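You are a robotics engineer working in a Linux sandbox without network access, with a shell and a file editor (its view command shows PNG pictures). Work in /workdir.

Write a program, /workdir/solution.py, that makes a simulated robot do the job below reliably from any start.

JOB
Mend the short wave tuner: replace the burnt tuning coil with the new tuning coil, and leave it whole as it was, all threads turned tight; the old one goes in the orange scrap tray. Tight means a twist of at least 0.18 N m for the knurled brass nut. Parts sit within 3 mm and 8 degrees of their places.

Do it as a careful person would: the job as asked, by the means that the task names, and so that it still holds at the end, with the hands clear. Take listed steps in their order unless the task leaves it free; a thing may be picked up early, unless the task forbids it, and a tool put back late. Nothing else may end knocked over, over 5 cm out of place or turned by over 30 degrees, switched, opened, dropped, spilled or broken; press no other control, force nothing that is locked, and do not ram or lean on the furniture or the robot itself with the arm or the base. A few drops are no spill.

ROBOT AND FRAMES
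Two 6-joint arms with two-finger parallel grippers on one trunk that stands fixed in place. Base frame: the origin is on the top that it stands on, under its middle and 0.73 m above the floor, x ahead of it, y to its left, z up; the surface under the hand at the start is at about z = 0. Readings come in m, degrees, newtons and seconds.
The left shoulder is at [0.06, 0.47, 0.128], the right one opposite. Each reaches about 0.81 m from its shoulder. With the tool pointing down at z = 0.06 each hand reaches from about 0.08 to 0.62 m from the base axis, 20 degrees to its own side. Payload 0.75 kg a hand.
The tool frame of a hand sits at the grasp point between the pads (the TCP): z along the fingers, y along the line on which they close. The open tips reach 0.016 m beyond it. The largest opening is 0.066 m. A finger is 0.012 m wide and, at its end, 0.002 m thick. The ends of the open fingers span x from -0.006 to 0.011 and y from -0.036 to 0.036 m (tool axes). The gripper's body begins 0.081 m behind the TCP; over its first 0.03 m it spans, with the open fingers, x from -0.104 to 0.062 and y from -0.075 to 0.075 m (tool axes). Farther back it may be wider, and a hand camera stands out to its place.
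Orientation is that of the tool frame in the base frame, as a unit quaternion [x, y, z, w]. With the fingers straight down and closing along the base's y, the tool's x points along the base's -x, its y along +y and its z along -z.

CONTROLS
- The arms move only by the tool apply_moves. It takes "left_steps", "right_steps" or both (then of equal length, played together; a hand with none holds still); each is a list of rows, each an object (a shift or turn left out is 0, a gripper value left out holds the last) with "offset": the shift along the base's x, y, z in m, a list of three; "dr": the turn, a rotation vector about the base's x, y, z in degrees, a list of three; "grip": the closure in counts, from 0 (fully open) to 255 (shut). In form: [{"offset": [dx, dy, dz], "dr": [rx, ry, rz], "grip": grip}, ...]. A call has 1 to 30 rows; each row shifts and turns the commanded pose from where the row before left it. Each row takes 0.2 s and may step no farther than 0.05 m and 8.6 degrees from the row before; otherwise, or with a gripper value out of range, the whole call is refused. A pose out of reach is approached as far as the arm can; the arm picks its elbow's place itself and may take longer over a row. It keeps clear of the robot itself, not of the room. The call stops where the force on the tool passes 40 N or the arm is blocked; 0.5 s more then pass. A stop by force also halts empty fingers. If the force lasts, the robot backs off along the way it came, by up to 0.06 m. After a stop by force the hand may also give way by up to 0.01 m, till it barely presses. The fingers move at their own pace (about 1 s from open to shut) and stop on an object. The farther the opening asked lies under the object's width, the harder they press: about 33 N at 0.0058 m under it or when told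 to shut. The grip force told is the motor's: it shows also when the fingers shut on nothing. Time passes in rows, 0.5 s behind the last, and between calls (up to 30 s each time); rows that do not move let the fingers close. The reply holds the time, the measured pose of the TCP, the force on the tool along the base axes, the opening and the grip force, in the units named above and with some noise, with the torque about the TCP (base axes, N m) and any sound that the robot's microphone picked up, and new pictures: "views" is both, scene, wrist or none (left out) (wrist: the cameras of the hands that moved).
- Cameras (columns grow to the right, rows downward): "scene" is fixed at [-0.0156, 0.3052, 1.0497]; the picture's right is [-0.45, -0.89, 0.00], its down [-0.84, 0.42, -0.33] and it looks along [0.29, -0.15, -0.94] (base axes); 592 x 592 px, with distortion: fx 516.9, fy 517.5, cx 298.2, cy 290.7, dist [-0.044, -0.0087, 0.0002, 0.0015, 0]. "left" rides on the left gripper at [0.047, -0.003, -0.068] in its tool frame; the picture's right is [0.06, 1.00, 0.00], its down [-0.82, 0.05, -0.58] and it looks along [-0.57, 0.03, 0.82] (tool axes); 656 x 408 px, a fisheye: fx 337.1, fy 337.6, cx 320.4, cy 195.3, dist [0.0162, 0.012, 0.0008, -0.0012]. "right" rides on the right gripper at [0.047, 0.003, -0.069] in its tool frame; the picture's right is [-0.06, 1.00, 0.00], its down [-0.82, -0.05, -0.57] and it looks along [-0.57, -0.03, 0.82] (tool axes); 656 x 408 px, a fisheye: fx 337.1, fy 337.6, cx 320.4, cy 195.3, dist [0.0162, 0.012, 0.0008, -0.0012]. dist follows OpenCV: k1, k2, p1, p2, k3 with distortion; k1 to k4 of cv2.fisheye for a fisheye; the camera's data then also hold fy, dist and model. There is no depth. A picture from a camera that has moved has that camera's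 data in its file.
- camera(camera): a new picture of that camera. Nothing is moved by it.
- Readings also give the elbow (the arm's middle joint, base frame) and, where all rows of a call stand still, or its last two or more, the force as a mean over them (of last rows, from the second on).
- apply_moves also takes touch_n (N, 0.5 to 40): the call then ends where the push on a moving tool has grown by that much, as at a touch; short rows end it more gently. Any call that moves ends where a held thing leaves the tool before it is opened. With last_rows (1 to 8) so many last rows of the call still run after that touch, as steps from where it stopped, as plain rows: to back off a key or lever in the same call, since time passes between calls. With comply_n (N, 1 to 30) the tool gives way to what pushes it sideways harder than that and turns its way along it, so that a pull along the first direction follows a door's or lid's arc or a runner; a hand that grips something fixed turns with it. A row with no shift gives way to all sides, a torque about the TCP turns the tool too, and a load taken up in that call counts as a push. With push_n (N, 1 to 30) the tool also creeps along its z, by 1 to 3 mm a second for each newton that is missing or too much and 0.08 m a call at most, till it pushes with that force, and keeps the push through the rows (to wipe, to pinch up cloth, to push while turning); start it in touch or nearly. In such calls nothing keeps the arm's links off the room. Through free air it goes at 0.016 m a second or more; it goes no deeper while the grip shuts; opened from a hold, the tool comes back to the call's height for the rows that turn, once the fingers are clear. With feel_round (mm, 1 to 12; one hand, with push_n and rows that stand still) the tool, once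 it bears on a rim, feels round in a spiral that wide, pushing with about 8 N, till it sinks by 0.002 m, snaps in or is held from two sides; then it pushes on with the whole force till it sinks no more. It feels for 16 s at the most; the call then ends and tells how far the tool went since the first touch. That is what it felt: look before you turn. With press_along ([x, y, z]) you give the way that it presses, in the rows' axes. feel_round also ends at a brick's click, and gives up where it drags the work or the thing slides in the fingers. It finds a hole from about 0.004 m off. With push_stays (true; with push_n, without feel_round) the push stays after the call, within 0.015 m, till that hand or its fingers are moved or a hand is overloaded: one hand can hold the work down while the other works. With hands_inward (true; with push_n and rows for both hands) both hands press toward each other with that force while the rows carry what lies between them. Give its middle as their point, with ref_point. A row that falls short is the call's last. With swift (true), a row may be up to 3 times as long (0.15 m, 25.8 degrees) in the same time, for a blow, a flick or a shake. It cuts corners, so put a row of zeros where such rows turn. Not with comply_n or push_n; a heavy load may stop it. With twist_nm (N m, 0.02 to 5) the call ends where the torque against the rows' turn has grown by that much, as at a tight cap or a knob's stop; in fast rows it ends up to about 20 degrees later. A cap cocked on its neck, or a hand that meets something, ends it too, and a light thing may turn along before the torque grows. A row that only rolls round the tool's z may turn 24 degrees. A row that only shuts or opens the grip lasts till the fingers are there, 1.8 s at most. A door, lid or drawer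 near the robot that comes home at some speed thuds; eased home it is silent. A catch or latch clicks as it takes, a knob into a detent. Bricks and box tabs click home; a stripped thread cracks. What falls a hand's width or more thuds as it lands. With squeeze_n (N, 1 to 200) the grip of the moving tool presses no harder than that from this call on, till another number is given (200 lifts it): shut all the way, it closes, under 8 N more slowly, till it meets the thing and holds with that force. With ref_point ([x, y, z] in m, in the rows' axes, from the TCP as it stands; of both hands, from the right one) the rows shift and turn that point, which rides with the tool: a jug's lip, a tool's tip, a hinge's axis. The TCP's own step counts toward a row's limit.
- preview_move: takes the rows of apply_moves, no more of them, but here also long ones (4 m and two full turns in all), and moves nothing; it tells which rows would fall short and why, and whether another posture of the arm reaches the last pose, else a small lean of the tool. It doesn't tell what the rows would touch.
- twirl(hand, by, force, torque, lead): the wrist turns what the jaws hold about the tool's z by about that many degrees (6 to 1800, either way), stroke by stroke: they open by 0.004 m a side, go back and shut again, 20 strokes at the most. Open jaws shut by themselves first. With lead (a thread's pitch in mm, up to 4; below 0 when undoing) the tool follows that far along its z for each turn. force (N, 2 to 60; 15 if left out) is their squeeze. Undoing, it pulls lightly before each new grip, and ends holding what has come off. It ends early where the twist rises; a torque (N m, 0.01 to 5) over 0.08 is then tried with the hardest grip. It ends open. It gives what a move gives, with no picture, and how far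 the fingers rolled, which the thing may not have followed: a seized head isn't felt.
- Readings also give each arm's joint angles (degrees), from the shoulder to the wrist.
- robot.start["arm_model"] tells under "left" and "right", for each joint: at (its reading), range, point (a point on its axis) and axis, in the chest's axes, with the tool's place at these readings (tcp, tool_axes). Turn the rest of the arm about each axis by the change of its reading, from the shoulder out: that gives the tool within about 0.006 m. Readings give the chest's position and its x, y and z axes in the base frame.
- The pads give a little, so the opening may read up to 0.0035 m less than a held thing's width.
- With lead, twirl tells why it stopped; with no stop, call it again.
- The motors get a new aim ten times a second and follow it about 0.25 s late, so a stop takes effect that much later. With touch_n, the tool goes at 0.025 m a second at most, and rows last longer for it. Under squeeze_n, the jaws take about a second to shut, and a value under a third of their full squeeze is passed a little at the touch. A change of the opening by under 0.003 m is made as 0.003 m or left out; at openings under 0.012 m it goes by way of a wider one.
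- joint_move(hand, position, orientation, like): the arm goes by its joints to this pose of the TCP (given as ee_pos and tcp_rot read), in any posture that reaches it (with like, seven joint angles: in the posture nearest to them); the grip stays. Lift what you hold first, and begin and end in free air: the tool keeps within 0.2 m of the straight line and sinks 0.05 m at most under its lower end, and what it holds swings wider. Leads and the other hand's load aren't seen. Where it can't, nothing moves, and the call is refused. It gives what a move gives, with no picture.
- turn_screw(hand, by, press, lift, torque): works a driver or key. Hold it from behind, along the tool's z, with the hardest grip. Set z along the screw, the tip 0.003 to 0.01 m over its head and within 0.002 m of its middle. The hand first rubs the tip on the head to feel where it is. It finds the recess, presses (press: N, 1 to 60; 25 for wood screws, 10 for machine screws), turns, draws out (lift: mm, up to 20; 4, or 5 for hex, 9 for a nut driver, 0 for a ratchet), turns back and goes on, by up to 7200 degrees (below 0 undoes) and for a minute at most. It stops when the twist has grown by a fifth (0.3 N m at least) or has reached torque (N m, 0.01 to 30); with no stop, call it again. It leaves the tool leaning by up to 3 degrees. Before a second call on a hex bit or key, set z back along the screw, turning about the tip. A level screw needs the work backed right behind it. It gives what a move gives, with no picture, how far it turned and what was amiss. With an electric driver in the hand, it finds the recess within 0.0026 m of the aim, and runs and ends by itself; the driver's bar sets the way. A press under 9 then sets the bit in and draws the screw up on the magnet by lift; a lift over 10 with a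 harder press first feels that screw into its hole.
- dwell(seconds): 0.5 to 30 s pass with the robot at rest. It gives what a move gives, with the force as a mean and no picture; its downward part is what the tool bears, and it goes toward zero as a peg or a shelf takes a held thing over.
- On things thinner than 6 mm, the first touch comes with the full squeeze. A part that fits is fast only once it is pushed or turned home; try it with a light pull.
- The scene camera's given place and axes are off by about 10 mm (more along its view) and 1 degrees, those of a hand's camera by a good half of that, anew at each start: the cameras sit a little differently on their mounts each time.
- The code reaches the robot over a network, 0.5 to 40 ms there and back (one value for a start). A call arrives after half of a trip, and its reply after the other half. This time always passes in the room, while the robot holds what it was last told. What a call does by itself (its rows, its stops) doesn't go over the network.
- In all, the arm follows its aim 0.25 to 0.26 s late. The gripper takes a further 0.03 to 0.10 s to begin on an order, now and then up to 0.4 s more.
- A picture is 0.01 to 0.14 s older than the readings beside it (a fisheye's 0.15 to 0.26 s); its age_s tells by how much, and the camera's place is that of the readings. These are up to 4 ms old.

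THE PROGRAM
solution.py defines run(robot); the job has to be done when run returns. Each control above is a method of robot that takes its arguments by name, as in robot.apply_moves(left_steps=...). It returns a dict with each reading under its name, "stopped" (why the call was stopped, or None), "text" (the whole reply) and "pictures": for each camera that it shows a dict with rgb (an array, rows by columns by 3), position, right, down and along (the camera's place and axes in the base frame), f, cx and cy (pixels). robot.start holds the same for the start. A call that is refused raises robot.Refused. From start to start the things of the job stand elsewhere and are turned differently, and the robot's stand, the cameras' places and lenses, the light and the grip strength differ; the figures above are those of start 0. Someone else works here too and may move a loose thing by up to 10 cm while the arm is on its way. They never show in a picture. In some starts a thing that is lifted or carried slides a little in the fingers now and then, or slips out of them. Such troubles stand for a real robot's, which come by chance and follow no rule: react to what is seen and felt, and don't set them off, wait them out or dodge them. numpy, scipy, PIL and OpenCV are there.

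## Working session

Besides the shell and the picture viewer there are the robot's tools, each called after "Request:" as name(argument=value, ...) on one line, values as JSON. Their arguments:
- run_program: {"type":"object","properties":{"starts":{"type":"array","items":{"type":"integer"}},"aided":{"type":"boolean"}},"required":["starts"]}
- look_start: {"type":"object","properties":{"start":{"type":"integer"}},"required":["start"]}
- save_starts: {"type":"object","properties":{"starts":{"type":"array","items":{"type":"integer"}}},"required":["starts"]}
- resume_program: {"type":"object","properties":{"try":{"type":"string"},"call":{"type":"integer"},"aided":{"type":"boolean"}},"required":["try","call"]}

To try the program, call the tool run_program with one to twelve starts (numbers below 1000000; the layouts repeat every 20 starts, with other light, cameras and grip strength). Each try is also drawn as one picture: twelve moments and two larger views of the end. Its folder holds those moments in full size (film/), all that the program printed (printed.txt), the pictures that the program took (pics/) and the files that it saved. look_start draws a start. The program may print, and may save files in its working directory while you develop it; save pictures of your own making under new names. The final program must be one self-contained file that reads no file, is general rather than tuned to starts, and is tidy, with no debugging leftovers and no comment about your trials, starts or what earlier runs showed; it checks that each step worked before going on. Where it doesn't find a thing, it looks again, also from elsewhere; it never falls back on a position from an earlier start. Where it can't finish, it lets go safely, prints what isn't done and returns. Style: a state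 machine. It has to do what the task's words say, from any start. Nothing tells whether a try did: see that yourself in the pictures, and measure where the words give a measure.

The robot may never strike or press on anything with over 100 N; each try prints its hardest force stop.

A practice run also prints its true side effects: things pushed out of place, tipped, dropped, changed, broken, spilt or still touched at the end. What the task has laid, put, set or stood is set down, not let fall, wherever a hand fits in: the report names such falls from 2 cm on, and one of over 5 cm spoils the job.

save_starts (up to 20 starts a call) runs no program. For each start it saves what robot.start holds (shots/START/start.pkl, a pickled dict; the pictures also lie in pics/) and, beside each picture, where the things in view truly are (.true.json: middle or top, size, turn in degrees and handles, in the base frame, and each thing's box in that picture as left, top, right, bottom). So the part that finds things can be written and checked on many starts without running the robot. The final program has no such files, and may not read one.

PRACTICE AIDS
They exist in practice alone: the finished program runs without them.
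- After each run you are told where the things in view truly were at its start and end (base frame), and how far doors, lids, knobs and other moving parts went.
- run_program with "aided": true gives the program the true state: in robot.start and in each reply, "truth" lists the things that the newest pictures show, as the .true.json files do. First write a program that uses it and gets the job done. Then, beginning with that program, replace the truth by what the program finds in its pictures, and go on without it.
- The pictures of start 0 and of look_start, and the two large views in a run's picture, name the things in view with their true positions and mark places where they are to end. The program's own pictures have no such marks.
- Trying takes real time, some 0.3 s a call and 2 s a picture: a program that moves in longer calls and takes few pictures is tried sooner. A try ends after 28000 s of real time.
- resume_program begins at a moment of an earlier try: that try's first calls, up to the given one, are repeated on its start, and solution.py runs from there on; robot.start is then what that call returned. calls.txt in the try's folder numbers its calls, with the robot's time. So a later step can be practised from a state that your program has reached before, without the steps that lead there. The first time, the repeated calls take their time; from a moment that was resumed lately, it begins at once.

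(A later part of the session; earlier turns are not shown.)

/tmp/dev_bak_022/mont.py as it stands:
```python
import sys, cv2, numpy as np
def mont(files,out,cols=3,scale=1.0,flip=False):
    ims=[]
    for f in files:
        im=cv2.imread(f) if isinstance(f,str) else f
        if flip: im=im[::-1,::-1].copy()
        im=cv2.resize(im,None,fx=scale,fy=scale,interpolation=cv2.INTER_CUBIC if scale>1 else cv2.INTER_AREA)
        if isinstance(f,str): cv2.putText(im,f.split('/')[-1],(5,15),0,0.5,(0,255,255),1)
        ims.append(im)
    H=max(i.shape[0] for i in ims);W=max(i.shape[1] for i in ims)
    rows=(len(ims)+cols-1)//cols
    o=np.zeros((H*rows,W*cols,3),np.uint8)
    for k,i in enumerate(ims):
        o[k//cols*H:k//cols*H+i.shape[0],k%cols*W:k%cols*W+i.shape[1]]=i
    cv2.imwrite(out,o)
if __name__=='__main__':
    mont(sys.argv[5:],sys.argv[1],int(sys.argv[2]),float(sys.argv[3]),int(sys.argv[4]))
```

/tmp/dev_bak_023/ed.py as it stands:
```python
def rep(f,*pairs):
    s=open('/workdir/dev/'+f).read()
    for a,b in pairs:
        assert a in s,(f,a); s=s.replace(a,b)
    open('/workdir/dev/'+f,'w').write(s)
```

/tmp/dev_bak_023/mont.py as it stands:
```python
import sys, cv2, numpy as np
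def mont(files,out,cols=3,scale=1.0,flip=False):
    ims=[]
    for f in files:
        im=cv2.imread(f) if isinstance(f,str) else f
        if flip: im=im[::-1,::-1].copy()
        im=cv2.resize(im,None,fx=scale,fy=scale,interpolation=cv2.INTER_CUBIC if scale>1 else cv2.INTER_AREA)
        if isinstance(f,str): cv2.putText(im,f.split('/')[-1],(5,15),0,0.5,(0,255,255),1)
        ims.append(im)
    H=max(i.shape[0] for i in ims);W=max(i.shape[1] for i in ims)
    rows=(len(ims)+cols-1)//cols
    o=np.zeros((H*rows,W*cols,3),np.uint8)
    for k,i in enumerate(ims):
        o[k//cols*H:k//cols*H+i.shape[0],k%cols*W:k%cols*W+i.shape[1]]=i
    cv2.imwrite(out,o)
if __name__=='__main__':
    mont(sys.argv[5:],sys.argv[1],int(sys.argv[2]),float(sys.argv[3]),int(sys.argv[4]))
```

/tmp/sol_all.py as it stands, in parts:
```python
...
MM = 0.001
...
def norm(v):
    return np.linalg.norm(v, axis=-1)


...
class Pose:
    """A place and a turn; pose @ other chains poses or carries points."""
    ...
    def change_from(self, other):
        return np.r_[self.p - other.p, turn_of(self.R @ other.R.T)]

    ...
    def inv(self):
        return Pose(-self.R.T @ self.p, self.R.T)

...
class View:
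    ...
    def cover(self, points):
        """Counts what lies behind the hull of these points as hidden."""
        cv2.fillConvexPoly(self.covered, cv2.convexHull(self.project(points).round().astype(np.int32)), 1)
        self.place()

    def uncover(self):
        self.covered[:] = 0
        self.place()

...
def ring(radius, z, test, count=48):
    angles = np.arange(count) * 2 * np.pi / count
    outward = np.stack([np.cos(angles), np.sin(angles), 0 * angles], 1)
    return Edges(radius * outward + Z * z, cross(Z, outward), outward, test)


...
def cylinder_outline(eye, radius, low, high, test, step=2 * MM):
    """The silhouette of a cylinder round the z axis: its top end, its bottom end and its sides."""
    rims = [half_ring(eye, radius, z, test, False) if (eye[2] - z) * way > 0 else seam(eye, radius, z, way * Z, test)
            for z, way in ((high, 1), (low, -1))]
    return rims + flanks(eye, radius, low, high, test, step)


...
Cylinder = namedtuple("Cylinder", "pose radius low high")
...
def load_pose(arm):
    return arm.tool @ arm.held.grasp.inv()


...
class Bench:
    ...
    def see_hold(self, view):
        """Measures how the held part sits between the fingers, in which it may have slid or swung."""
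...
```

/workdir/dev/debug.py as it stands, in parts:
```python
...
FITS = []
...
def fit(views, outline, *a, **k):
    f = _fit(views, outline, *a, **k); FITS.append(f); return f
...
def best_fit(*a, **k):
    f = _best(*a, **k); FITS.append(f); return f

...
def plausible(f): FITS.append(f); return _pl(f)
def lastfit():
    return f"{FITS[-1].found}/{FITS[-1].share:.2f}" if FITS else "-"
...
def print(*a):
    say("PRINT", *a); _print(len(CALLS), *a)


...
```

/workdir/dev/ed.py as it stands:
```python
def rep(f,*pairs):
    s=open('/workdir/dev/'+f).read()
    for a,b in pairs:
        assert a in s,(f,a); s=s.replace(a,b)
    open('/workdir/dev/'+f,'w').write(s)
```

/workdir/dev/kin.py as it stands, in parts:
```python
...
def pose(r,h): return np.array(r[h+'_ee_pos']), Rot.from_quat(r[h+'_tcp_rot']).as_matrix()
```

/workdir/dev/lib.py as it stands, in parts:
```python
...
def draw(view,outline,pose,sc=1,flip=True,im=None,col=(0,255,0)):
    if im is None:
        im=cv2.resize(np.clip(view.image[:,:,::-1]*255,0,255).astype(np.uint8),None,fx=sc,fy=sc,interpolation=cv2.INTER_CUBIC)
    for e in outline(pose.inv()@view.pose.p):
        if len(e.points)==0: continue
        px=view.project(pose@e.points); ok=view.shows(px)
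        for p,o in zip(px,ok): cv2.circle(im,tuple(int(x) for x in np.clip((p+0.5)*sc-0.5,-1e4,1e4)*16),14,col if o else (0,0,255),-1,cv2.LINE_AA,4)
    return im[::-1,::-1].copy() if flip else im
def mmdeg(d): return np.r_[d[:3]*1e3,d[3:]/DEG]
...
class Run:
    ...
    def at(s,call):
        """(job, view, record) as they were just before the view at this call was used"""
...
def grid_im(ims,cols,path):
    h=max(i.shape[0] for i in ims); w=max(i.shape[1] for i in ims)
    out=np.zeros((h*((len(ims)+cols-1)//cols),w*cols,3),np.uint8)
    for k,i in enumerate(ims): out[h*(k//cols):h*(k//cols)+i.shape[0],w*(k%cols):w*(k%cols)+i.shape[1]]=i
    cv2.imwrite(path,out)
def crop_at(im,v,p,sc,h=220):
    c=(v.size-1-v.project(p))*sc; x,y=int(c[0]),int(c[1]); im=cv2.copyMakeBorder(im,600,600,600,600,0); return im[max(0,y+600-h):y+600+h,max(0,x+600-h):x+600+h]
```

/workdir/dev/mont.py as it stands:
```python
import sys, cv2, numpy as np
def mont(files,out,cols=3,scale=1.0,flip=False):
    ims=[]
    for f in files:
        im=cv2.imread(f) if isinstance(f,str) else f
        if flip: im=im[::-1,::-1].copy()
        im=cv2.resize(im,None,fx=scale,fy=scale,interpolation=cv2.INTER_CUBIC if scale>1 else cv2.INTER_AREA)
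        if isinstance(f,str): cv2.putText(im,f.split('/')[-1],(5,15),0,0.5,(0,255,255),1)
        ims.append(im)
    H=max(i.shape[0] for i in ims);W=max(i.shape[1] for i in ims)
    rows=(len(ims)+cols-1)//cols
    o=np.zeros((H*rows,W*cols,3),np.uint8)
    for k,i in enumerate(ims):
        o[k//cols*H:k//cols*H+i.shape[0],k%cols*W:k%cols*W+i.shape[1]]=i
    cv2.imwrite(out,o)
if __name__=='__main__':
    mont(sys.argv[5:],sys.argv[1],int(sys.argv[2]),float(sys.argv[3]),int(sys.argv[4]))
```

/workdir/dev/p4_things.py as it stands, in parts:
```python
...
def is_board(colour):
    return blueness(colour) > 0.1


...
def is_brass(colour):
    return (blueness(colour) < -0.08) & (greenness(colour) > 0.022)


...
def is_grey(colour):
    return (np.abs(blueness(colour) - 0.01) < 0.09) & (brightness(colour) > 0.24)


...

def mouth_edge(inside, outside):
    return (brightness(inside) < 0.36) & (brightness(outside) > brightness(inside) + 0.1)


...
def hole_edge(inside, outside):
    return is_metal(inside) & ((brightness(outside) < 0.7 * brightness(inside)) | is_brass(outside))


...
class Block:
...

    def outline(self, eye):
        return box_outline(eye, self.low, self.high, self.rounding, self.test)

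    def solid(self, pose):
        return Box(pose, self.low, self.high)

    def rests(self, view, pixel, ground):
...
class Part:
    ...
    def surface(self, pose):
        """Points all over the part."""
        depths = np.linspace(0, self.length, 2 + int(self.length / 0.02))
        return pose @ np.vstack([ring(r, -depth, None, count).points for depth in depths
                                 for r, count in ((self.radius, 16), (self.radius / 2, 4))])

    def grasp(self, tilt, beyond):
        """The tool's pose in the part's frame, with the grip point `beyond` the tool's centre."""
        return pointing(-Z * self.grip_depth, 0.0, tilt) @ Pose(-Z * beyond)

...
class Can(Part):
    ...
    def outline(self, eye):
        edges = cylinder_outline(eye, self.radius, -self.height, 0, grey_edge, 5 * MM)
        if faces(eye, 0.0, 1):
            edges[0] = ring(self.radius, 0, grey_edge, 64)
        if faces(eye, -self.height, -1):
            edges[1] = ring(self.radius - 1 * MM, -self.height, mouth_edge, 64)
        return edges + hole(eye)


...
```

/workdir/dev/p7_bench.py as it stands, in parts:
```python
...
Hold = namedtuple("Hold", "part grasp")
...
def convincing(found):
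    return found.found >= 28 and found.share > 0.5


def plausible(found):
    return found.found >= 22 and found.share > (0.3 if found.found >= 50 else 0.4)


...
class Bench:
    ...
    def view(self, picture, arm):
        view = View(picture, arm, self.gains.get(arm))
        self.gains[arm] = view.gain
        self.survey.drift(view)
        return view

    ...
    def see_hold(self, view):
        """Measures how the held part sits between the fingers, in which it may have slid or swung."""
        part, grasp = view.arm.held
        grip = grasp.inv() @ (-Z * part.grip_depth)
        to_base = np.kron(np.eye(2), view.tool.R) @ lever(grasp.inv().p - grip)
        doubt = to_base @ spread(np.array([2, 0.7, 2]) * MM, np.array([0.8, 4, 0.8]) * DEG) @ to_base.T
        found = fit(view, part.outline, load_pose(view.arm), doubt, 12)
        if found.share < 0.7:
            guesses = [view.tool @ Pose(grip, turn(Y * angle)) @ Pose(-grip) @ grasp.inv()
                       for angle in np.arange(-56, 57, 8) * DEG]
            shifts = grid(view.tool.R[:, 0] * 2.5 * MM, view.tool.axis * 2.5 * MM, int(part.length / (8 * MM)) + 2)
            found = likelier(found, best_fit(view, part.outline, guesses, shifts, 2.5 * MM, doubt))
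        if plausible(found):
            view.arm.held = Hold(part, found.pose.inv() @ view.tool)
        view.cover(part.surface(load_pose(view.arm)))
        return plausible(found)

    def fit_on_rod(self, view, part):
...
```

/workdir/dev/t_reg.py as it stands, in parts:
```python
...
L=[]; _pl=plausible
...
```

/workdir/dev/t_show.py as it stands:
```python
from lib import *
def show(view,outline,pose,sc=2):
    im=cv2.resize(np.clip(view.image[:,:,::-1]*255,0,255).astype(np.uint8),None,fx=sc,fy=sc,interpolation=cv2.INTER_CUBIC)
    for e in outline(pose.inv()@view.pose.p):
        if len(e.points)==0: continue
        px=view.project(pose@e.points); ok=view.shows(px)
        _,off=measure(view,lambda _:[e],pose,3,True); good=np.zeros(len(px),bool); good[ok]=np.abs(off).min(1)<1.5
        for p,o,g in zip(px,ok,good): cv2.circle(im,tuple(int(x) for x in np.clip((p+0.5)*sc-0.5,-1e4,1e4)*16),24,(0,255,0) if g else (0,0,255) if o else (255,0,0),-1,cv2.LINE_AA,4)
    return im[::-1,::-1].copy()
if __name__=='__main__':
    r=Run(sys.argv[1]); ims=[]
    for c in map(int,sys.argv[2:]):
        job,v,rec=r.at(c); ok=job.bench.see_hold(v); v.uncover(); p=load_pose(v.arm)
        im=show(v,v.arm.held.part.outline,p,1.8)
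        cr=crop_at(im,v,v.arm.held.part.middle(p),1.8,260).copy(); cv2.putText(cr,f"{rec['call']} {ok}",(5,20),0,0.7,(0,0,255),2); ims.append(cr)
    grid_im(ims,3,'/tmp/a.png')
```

View /tmp/a.png

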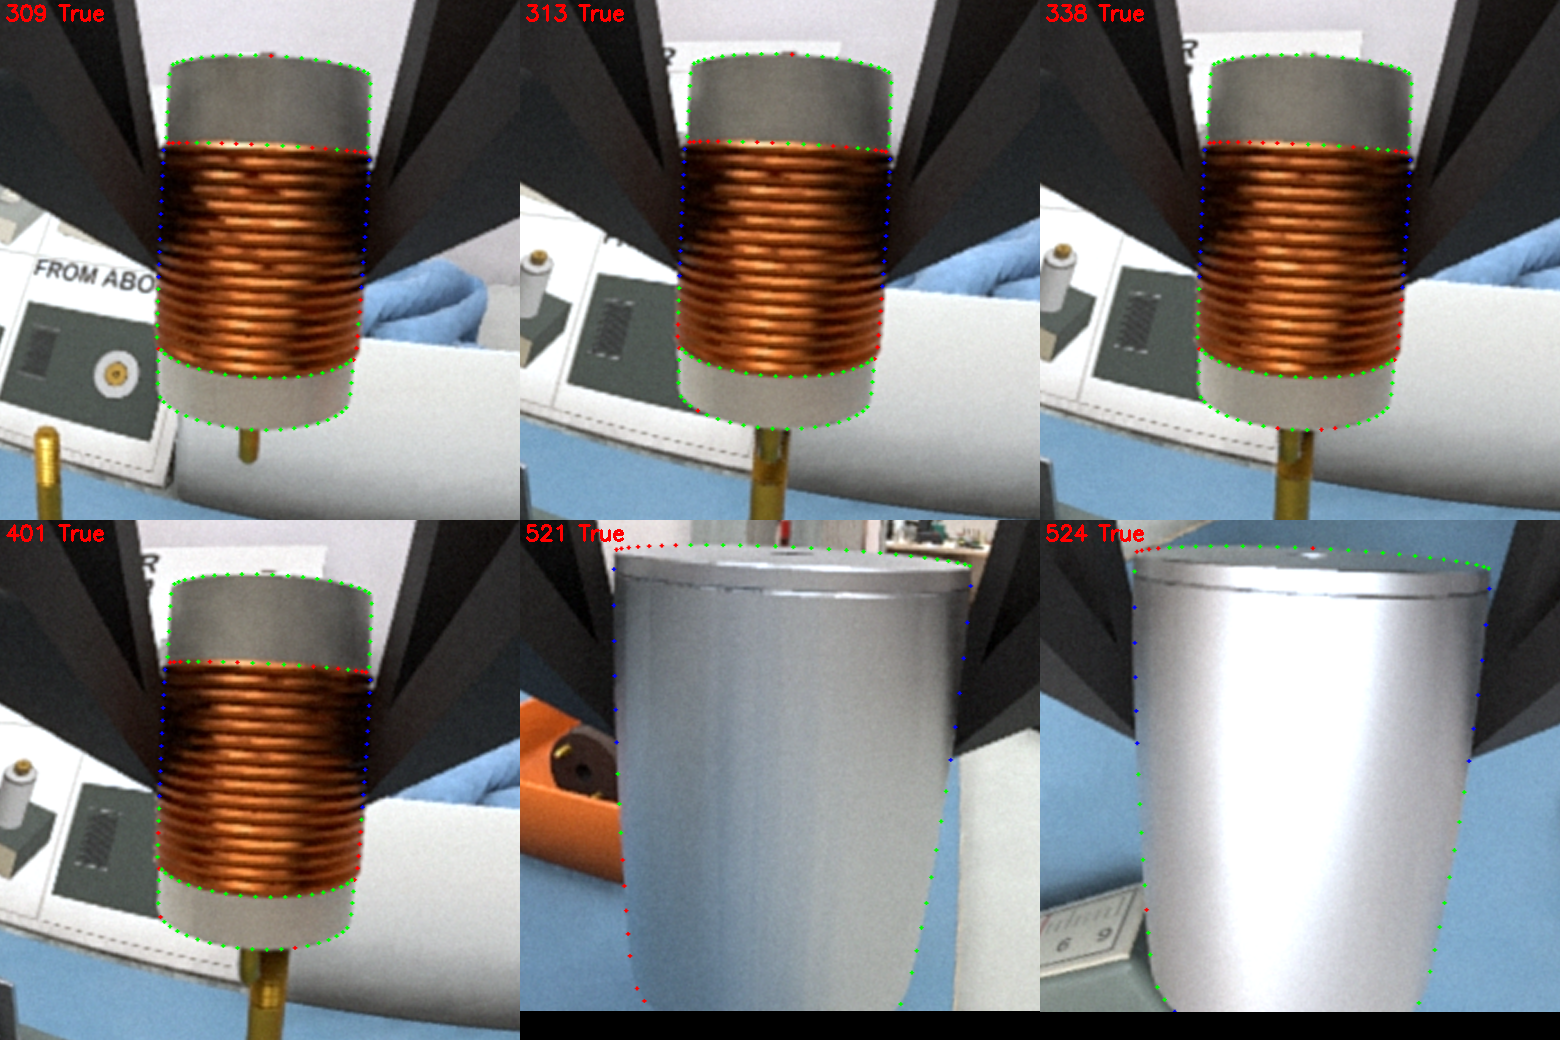

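```bash
cd /workdir/dev; cat > t_weak.py <<'E'
"""shows the weakest hold fits of a part"""
from t_show import *
import re
part=sys.argv[1]; out=[]
for run in sys.argv[2:]:
    r=Run(run)
    for rec in r.views:
        if rec['held'] and rec['held'][0]==part and rec['call']<1300:
            job,v,_=r.at(rec['call']); F=[]
            import lib; pl=lib.plausible; lib.plausible=lambda f:(F.append(f),pl(f))[1]
            g0=v.arm.held.grasp; ok=job.bench.see_hold(v); lib.plausible=pl
            ch=mmdeg(v.arm.held.grasp.inv().change_from(g0.inv()))
            v.uncover(); p=load_pose(v.arm)
            cr=crop_at(show(v,v.arm.held.part.outline,p,1.3),v,p.p,1.3,200).copy(); cv2.putText(cr,f"{run[2:3]}{run[9:]} {rec['call']} {F[-1].found}/{F[-1].share:.2f} {ch[4]:.0f}",(5,20),0,0.7,(0,0,255),2)
            out.append((F[-1].share,cr))
out.sort(key=lambda x:x[0]); print(np.round([o[0] for o in out],2)); grid_im([o[1] for o in out[:12]],4,'/tmp/a.png')
E
python3 t_weak.py can 019_start0 019_start2 019_start10 019_start16 022_start3 022_start4 022_start6 022_start7 022_start8 022_start9 022_start11
```

```text
[0.33 0.39 0.44 0.44 0.46 0.46 0.47 0.49 0.49 0.51 0.51 0.51 0.52 0.52 0.53 0.55 0.56 0.57 0.6  0.6  0.61 0.62 0.64 0.64 0.66 0.66 0.67 0.67 0.67 0.68 0.69 0.7  0.7  0.7  0.7  0.71 0.71 0.71 0.71
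 0.71 0.71 0.72 0.72 0.72 0.72 0.73 0.74 0.75 0.75 0.75 0.75 0.75 0.76 0.78 0.78 0.78 0.78 0.78 0.81 0.84 0.87]
```

View /tmp/a.png

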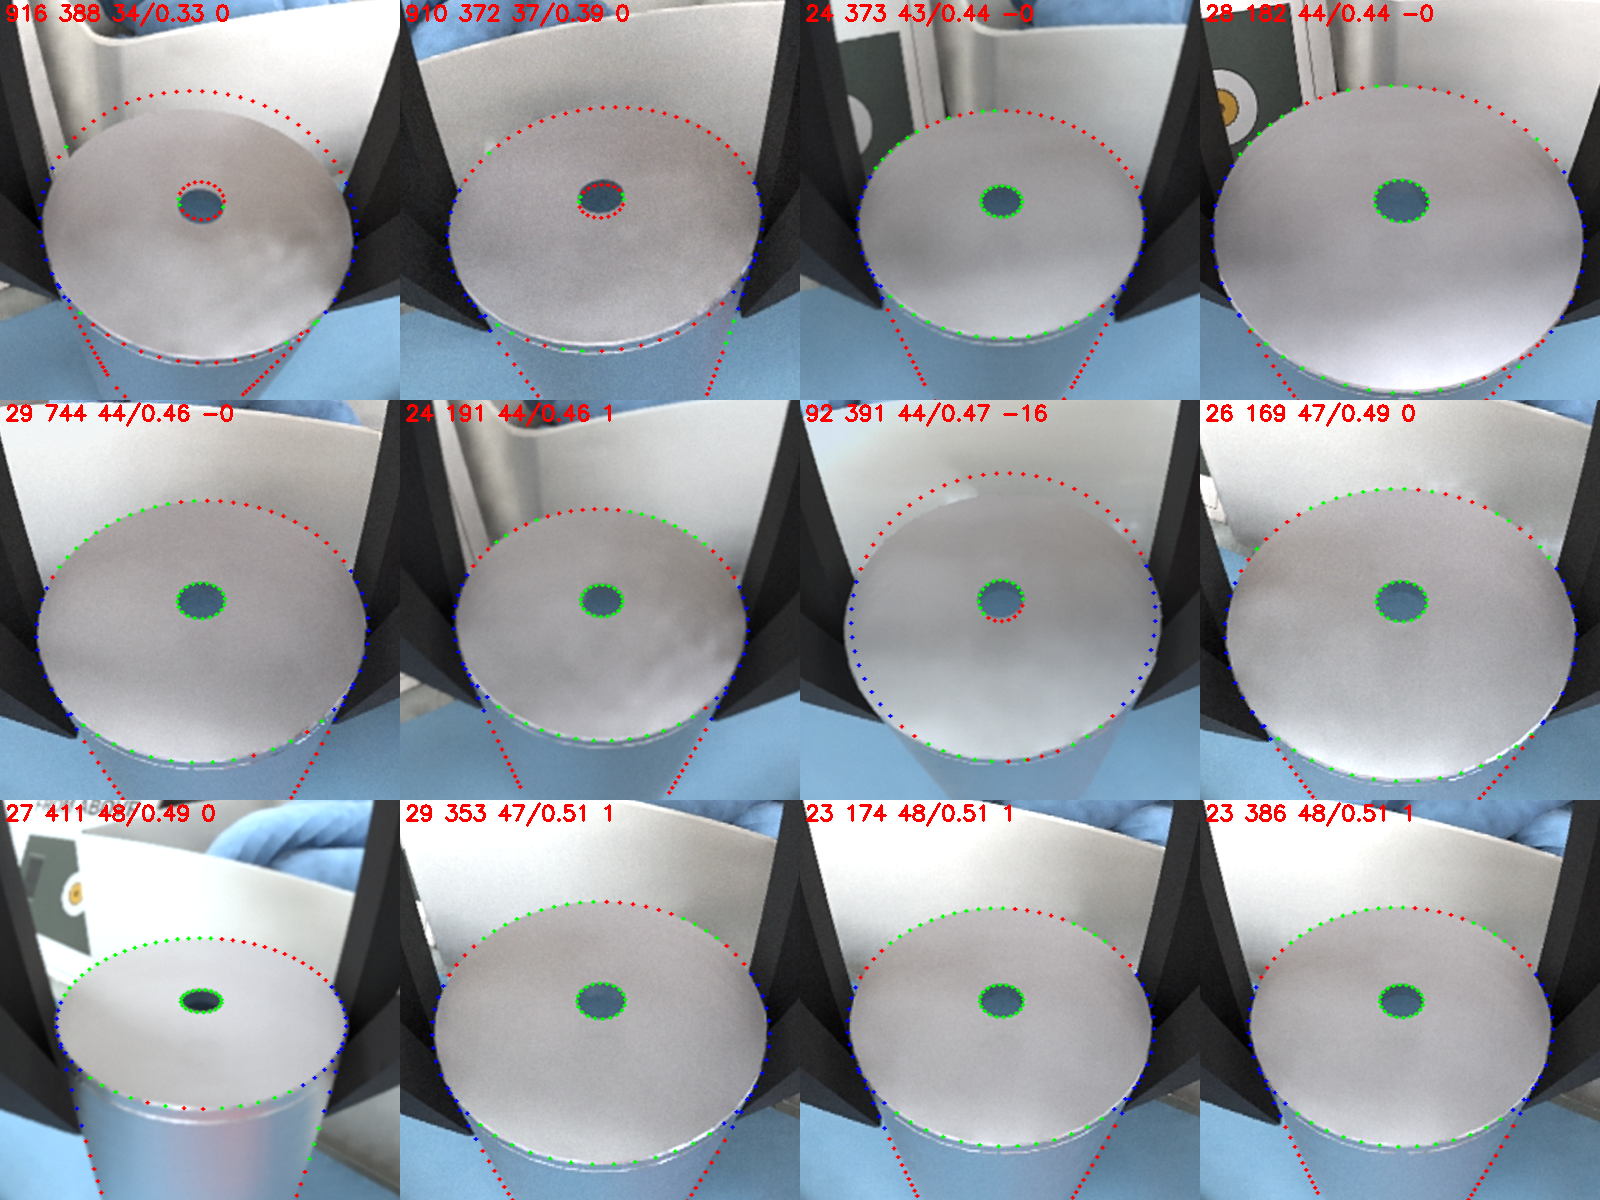

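```bash
cd /workdir/dev; python3 - <<'E'
from ed import rep
rep('p4_things.py',
("""def mouth_edge(""","""def mirror_edge(inside, outside):
    return (is_grey(inside) | is_board(inside)) & (norm(inside - outside) > 0.07)


def mouth_edge("""),
("0, grey_edge, 5 * MM)","0, mirror_edge, 5 * MM)"),
("ring(self.radius, 0, grey_edge, 64)","ring(self.radius, 0, mirror_edge, 64)"),
("| is_brass(outside))","| is_brass(outside) | is_board(outside))"),
)
E
python3 t_weak.py can 019_start0 019_start2 019_start10 019_start16 022_start3 022_start4 022_start6 022_start7 022_start8 022_start9 022_start11 &
python3 t_reg.py -r 022_start3 022_start4 022_start6 022_start7 022_start8 023_start12 023_start15 019_start0 019_start2 2>&1 | grep -v "^023_start1[25] [56][0-9][0-9] see can" | tail -50; wait
```

```text
[0.72 0.72 0.77 0.78 0.78 0.79 0.79 0.79 0.8  0.81 0.81 0.81 0.81 0.81 0.81 0.82 0.82 0.83 0.83 0.83 0.84 0.84 0.84 0.84 0.84 0.85 0.85 0.86 0.87 0.87 0.87 0.88 0.88 0.88 0.89 0.89 0.89 0.89 0.89
 0.89 0.9  0.9  0.91 0.91 0.91 0.91 0.92 0.92 0.93 0.93 0.93 0.94 0.94 0.94 0.94 0.94 0.95 0.96 0.96 0.97 0.97]
022_start3 152 see new coil new coil [-1.4  0.2  0.3] 0 102 0.74 [1.09] dist 0.37
022_start7 283 see new coil new coil [-3.7  3.9  0.2] 0 126 0.82 [0.61] dist 0.11
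023_start12 279 see new coil new coil [-2.9  0.4  0.1] 0 127 0.92 [1.76] dist 0.22
023_start12 524 hold can [-3.9 -4.   3.2] -1 41 0.87 [] dist 0.09
023_start15 387 see can can LOST 0 0.0
023_start15 393 see can can [-2.4  0.8  0.2] 0 69 0.9 [1.18] dist 0.1
023_start15 400 see can can [-4.2 -0.1 -0.4] -1 83 0.75 [1.45] dist 0.18
023_start15 424 hold can [ -0.8   1.3 -30.5] -65 46 0.42 [] dist 0.09
023_start15 457 see can can [ 0.8 -0.8 -0.5] -1 96 0.85 [2.09] dist 0.34
023_start15 467 see can can [-1.1 -0.7 -0.7] 0 57 0.93 [1.07] dist 0.2
023_start15 470 see can can [-0.5 -2.3 -0.3] -1 88 0.8 [1.33] dist 0.18
023_start15 484 see can can [-0.2 -2.3 -0.3] -1 82 0.75 [1.18] dist 0.18
023_start15 498 see can can [-0.5 -2.3 -0.4] -1 84 0.77 [1.18] dist 0.18
('hold', 'burnt coil', '') 18 med [2.48 1.66 0.78 0.  ] min share 0.51
('hold', 'can', '') 46 med [1.95 0.31 0.87 0.  ] min share 0.42
('hold', 'new coil', '') 45 med [1.7  0.53 0.74 0.  ] min share 0.59
('hold', 'nut', '') 37 med [1.4  0.66 0.88 0.  ] min share 0.67
('see ', 'burnt coil', '') 19 med [2.82 0.92 0.79 1.  ] min share 0.53
('see ', 'burnt coil', 'rod') 38 med [1.08 2.16 0.8  0.  ] min share 0.59
('see ', 'can', '') 126 med [2.48 0.33 0.87 0.95] min share 0.56
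('see ', 'can', 'rod') 28 med [1.2  0.17 0.84 0.  ] min share 0.79
('see ', 'new coil', '') 43 med [2.27 0.31 0.87 0.57] min share 0.62
('see ', 'new coil', 'rod') 34 med [1.49 0.89 0.63 0.  ] min share 0.5
('see ', 'nut', '') 56 med [2.72 1.48 0.93 0.7 ] min share 0.43
('see ', 'nut', 'rod') 161 med [0.72 0.75 0.89 0.  ] min share 0.69
```

```bash
cd /workdir/dev; python3 - <<'E'
from ed import rep
rep('p4_things.py',
("""    def outline(self, eye):
        edges = cylinder_outline(eye, self.radius, -self.height, 0, mirror_edge, 5 * MM)
""","""    def held_outline(self, eye):
        return self.outline(eye, mirror_edge)

    def outline(self, eye, test=grey_edge):
        edges = cylinder_outline(eye, self.radius, -self.height, 0, test, 5 * MM)
"""),
("ring(self.radius, 0, mirror_edge, 64)","ring(self.radius, 0, test, 64)"),
("""    def solid(self, pose):
        return Cylinder(pose, self.radius, -self.length, 0)
""","""    def held_outline(self, eye):
        return self.outline(eye)

    def solid(self, pose):
        return Cylinder(pose, self.radius, -self.length, 0)
"""))
rep('p7_bench.py',
("found = fit(view, part.outline, load_pose(view.arm), doubt, 12)","found = fit(view, part.held_outline, load_pose(view.arm), doubt, 12)"),
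("best_fit(view, part.outline, guesses, shifts, 2.5 * MM, doubt))","best_fit(view, part.held_outline, guesses, shifts, 2.5 * MM, doubt))"),
("""        if plausible(found):
            view.arm.held = Hold(part, found.pose.inv() @ view.tool)
        view.cover(part.surface(load_pose(view.arm)))
        return plausible(found)
""","""        if convincing(found):
            view.arm.held = Hold(part, found.pose.inv() @ view.tool)
        view.cover(part.surface(load_pose(view.arm)))
        return convincing(found)
"""))
rep('t_reg.py',("lib.plausible=pl","lib.plausible=pl; _cv=convincing; lib.convincing=lambda f:(L.append(f),_cv(f))[1]"))
rep('t_weak.py',("pl=lib.plausible; lib.plausible=","pl=lib.convincing; lib.convincing="),("lib.plausible=pl","lib.convincing=pl"),("v.arm.held.part.outline","v.arm.held.part.held_outline"))
rep('t_show.py',("v.arm.held.part.outline","v.arm.held.part.held_outline"))
rep('debug.py',("def lastfit():","_cv = convincing\ndef convincing(f): FITS.append(f); return _cv(f)\ndef lastfit():"))
E
python3 t_reg.py -r 019_start10 019_start16 022_start9 022_start11 022_start1 > /tmp/o2.txt 2>&1 &
python3 t_reg.py -r 022_start3 022_start4 022_start6 022_start7 022_start8 023_start12 023_start15 019_start0 019_start2 2>&1 | grep -v "^023_start1[25] [56][0-9][0-9] see can" | tail -50; wait; tail -40 /tmp/o2.txt
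```

```text
022_start3 152 see new coil new coil [-1.4  0.2  0.3] 0 102 0.74 [1.09] dist 0.37
022_start7 235 see can can [4.8 2.3 0.4] 1 70 0.53 [0.02] dist 0.26
022_start7 283 see new coil new coil [-3.7  3.9  0.2] 0 126 0.82 [0.61] dist 0.11
023_start12 279 see new coil new coil [-2.9  0.4  0.1] 0 127 0.92 [1.76] dist 0.22
023_start12 524 hold can [-3.9 -4.   3.2] -1 41 0.87 [] dist 0.09
023_start15 400 see can can [-4.2 -0.1 -0.4] -1 79 0.72 [3.64] dist 0.18
023_start15 470 see can can [-0.4 -2.3 -0.3] -1 85 0.77 [2.29] dist 0.18
023_start15 484 see can can [-0.2 -2.3 -0.3] -1 80 0.73 [2.6] dist 0.18
023_start15 498 see can can [-0.4 -2.4 -0.3] -1 82 0.75 [3.31] dist 0.18
('hold', 'burnt coil', '') 18 med [2.48 1.66 0.78 0.  ] min share 0.51
('hold', 'can', '') 45 med [1.94 0.3  0.87 0.  ] min share 0.78
('hold', 'new coil', '') 45 med [1.7  0.53 0.74 0.  ] min share 0.59
('hold', 'nut', '') 37 med [1.4  0.66 0.88 0.  ] min share 0.67
('see ', 'burnt coil', '') 19 med [2.82 0.92 0.79 1.  ] min share 0.53
('see ', 'burnt coil', 'rod') 38 med [1.08 2.16 0.8  0.  ] min share 0.59
('see ', 'can', '') 128 med [2.56 0.74 0.73 0.98] min share 0.41
('see ', 'can', 'rod') 28 med [1.21 0.22 0.71 0.  ] min share 0.64
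('see ', 'new coil', '') 43 med [2.27 0.31 0.87 0.57] min share 0.62
('see ', 'new coil', 'rod') 34 med [1.49 0.89 0.63 0.  ] min share 0.5
('see ', 'nut', '') 56 med [2.72 1.48 0.93 0.7 ] min share 0.43
('see ', 'nut', 'rod') 161 med [0.72 0.75 0.89 0.  ] min share 0.69
022_start1 582 see nut nut [-0.6  0.6 -0.3] -1 83 0.8 [1.32] dist 0.22
022_start1 586 see nut nut [-0.2  1.4 -0.2] 0 87 0.84 [2.37] dist 0.12
022_start1 603 hold nut [ 1.2 -0.  -3.9] -174 45 0.79 [] dist 0.09
022_start1 606 hold nut [ 1.6 -2.  -5.4] -173 38 0.64 [] dist 0.09
022_start1 610 hold nut [ 0.4  0.6 -1.5] -174 43 0.75 [] dist 0.09
022_start1 642 hold nut [-0.3  0.5 -1.5] -173 36 0.64 [] dist 0.09
022_start1 661 see nut nut [-0.2  0.3 -1.4] -180 63 0.88 [] dist 0.18
022_start1 665 see nut nut [-0.5  0.4 -0.8] -179 46 0.64 [] dist 0.11
022_start1 674 see nut nut [-0.2  0.  -2.7] -180 49 0.68 [] dist 0.09
022_start1 714 see nut nut [-1.2 -0.7 -2.3] -180 43 0.6 [] dist 0.09
022_start1 757 see nut nut [-1.  -0.7 -2.1] -180 46 0.64 [] dist 0.09
022_start1 798 see nut nut [-1.1 -0.5 -2. ] -180 41 0.57 [] dist 0.09
022_start1 840 see nut nut [ 0.6 -0.3 -2.7] -180 48 0.67 [] dist 0.09
022_start1 880 see nut nut [-0.3 -0.3 -2.3] -180 49 0.68 [] dist 0.09
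022_start1 923 see nut nut [-1.1 -0.7 -2.4] -180 46 0.64 [] dist 0.09
022_start1 965 see nut nut [-0.9 -0.5 -2.3] -179 47 0.65 [] dist 0.09
022_start1 1006 see nut nut [ 0.1  0.3 -2.1] -180 44 0.61 [] dist 0.09
022_start1 1049 see nut nut [-0.7  0.2 -1.6] -180 44 0.6 [] dist 0.09
022_start1 1090 see nut nut [-0.7  0.6 -1.6] -180 47 0.64 [] dist 0.09
022_start1 1133 see nut nut [-1.2  0.3 -2.6] -180 44 0.61 [] dist 0.09
022_start1 1175 see nut nut [-1.  -0.3 -2.5] -179 46 0.64 [] dist 0.09
022_start1 1220 see nut nut [-0.5  0.3 -2. ] -180 47 0.65 [] dist 0.09
022_start1 1265 hold nut [-0.7  0.  -2.9] -179 40 0.69 [] dist 0.09
022_start1 1268 hold nut [-1.9  0.8 -3.1] -174 39 0.67 [] dist 0.09
022_start1 1272 hold nut [-1.2  1.8 -1.9] -170 37 0.66 [] dist 0.09
022_start1 1282 see nut nut [-1.   0.6 -0.2] -1 85 0.82 [1.44] dist 0.21
022_start1 1286 see nut nut [-1.   1.  -0.5] 0 84 0.81 [2.15] dist 0.12
022_start1 1298 hold nut [ 0.7  0.6 -4.8] -175 44 0.75 [] dist 0.09
('hold', 'burnt coil', '') 10 med [2.97 1.57 0.78 0.  ] min share 0.52
('hold', 'can', '') 30 med [1.55 0.29 0.89 0.  ] min share 0.72
('hold', 'new coil', '') 26 med [1.04 0.65 0.68 0.  ] min share 0.6
('hold', 'nut', '') 45 med [1.66 0.96 0.79 0.  ] min share 0.54
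('see ', 'burnt coil', '') 9 med [4.65 0.96 0.73 1.  ] min share 0.54
('see ', 'burnt coil', 'rod') 20 med [1.19 2.15 0.82 0.  ] min share 0.62
('see ', 'can', '') 33 med [1.59 0.56 0.71 0.02] min share 0.45
('see ', 'can', 'rod') 18 med [0.9  0.29 0.72 0.  ] min share 0.68
('see ', 'new coil', '') 34 med [0.99 0.2  0.85 0.53] min share 0.53
('see ', 'new coil', 'rod') 16 med [1.35 1.22 0.59 0.  ] min share 0.48
('see ', 'nut', '') 40 med [1.64 1.17 0.81 0.75] min share 0.74
('see ', 'nut', 'rod') 111 med [0.75 0.85 0.88 0.  ] min share 0.57
```

```bash
cd /workdir; dev/L 023_start15 400 458 190 | grep -v "view\|exert"; cd dev; python3 - <<'E'
from lib import *
r=Run('023_start15'); ims=[]
for rec in r.views:
    if 405<=rec['call']<=458:
        job,v,_=r.at(rec['call']); im=draw(v,lambda e:[],Pose(),sc=0.8); cv2.putText(im,str(rec['call']),(5,20),0,0.7,(0,0,255),2); ims.append(im)
grid_im(ims[:9],3,'/tmp/a.png')
E
```

```text
 400   see can 12/0.16 None  
 400 PRINT Trouble in putting the can back: the can is not where it was
 400 STATE recover
 400 STATE put_on_can
 404   see nut 46/0.98 [ 158.8 -174.1   13.4]  err [ 0.9 -3.3 -0.1] tilt 2/0
 404   see scrap tray 57/0.80 [ 344.5 -335.5    0. ]  err [-0.5 -5.5  0. ] tilt 0/0
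 404   see burnt coil 67/0.84 [ 348.2 -308.5   27.1]  err [ 2.1 -5.4 -1.8] tilt 92/90
 404   see can 42/0.93 [ 281.6 -207.5   38.6]  err [ 0.4 -4.4  1.9] tilt 90/90
 404 plan can ('right', 55, array([42.9, 25.9, 97.4, 16. , 90.4, 13.2]))
 407   see can 26/0.47 [ 281.1 -207.5   37.9]  err [-0.2 -4.3  0.4] tilt 89/90
 411   settle True 3 [ 0.4  0.  -0.8 -0.7  0.6  0. ]
 412 gripped r w 52.6 up 0.1 tw -0.02 load [ -65.6 -112.6   38.5]
 416   feel 7.0 True 4 r w 52.6 up -1.4 tw -0.02 load [ -64.3 -112.1   46.4]
 419   hold True 8 25/0.69 change [-0.3  0.   0.9 -0.1  1.8  0.2] err [ 0.8 -4.5  1.4] tilt 90/90
 424   hold False 8 22/0.22 change [0. 0. 0. 0. 0. 0.] err [-17.3  15.8 -30.4] tilt 1/121
 431   settle False 6 [-10.3   6.5  -4.8   0.2   1.    1.3]
 432   feel -12.4 False 1 r w 51.7 up 6.1 tw 0.03 load [  9.9  -6.8 150. ]
 435 !! ['stopped in row 3 (right hand): the held thing left the tool; the commanded pose is now the measured one']
 439 !! ['stopped in row 1 (right hand): the held thing left the tool; the commanded pose is now the measured one']
 439   settle False 6 [ 19.6 -13.6  -1.4  -1.1  -0.4  -3. ]
 444   feel -8.8 False 5 r w 0.0 up 5.7 tw 0.03 load [-17.9  15.5 144.2]
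 444 PRINT Trouble in putting the can back: the can has left the fingers
 444 STATE recover
 450   see coil stand 51/0.98 [344.2 188.8  -0. ]  
 450   see can 0/0.00 None  
 452   reset aim [-0.8 -0.6 -0.4 -0.8 -0.1 -0.6]
 454   see nut 72/1.00 [ 157.8 -174.9   13.5]  err [ 0.  -4.1  0. ] tilt 2/0
 454   see can 0/0.00 None  
 457   see can 56/0.77 [ 469.4 -293.2   37.2]  err [ 3.  -5.7 -0.4] tilt 89/90
 457 STATE put_on_can
```

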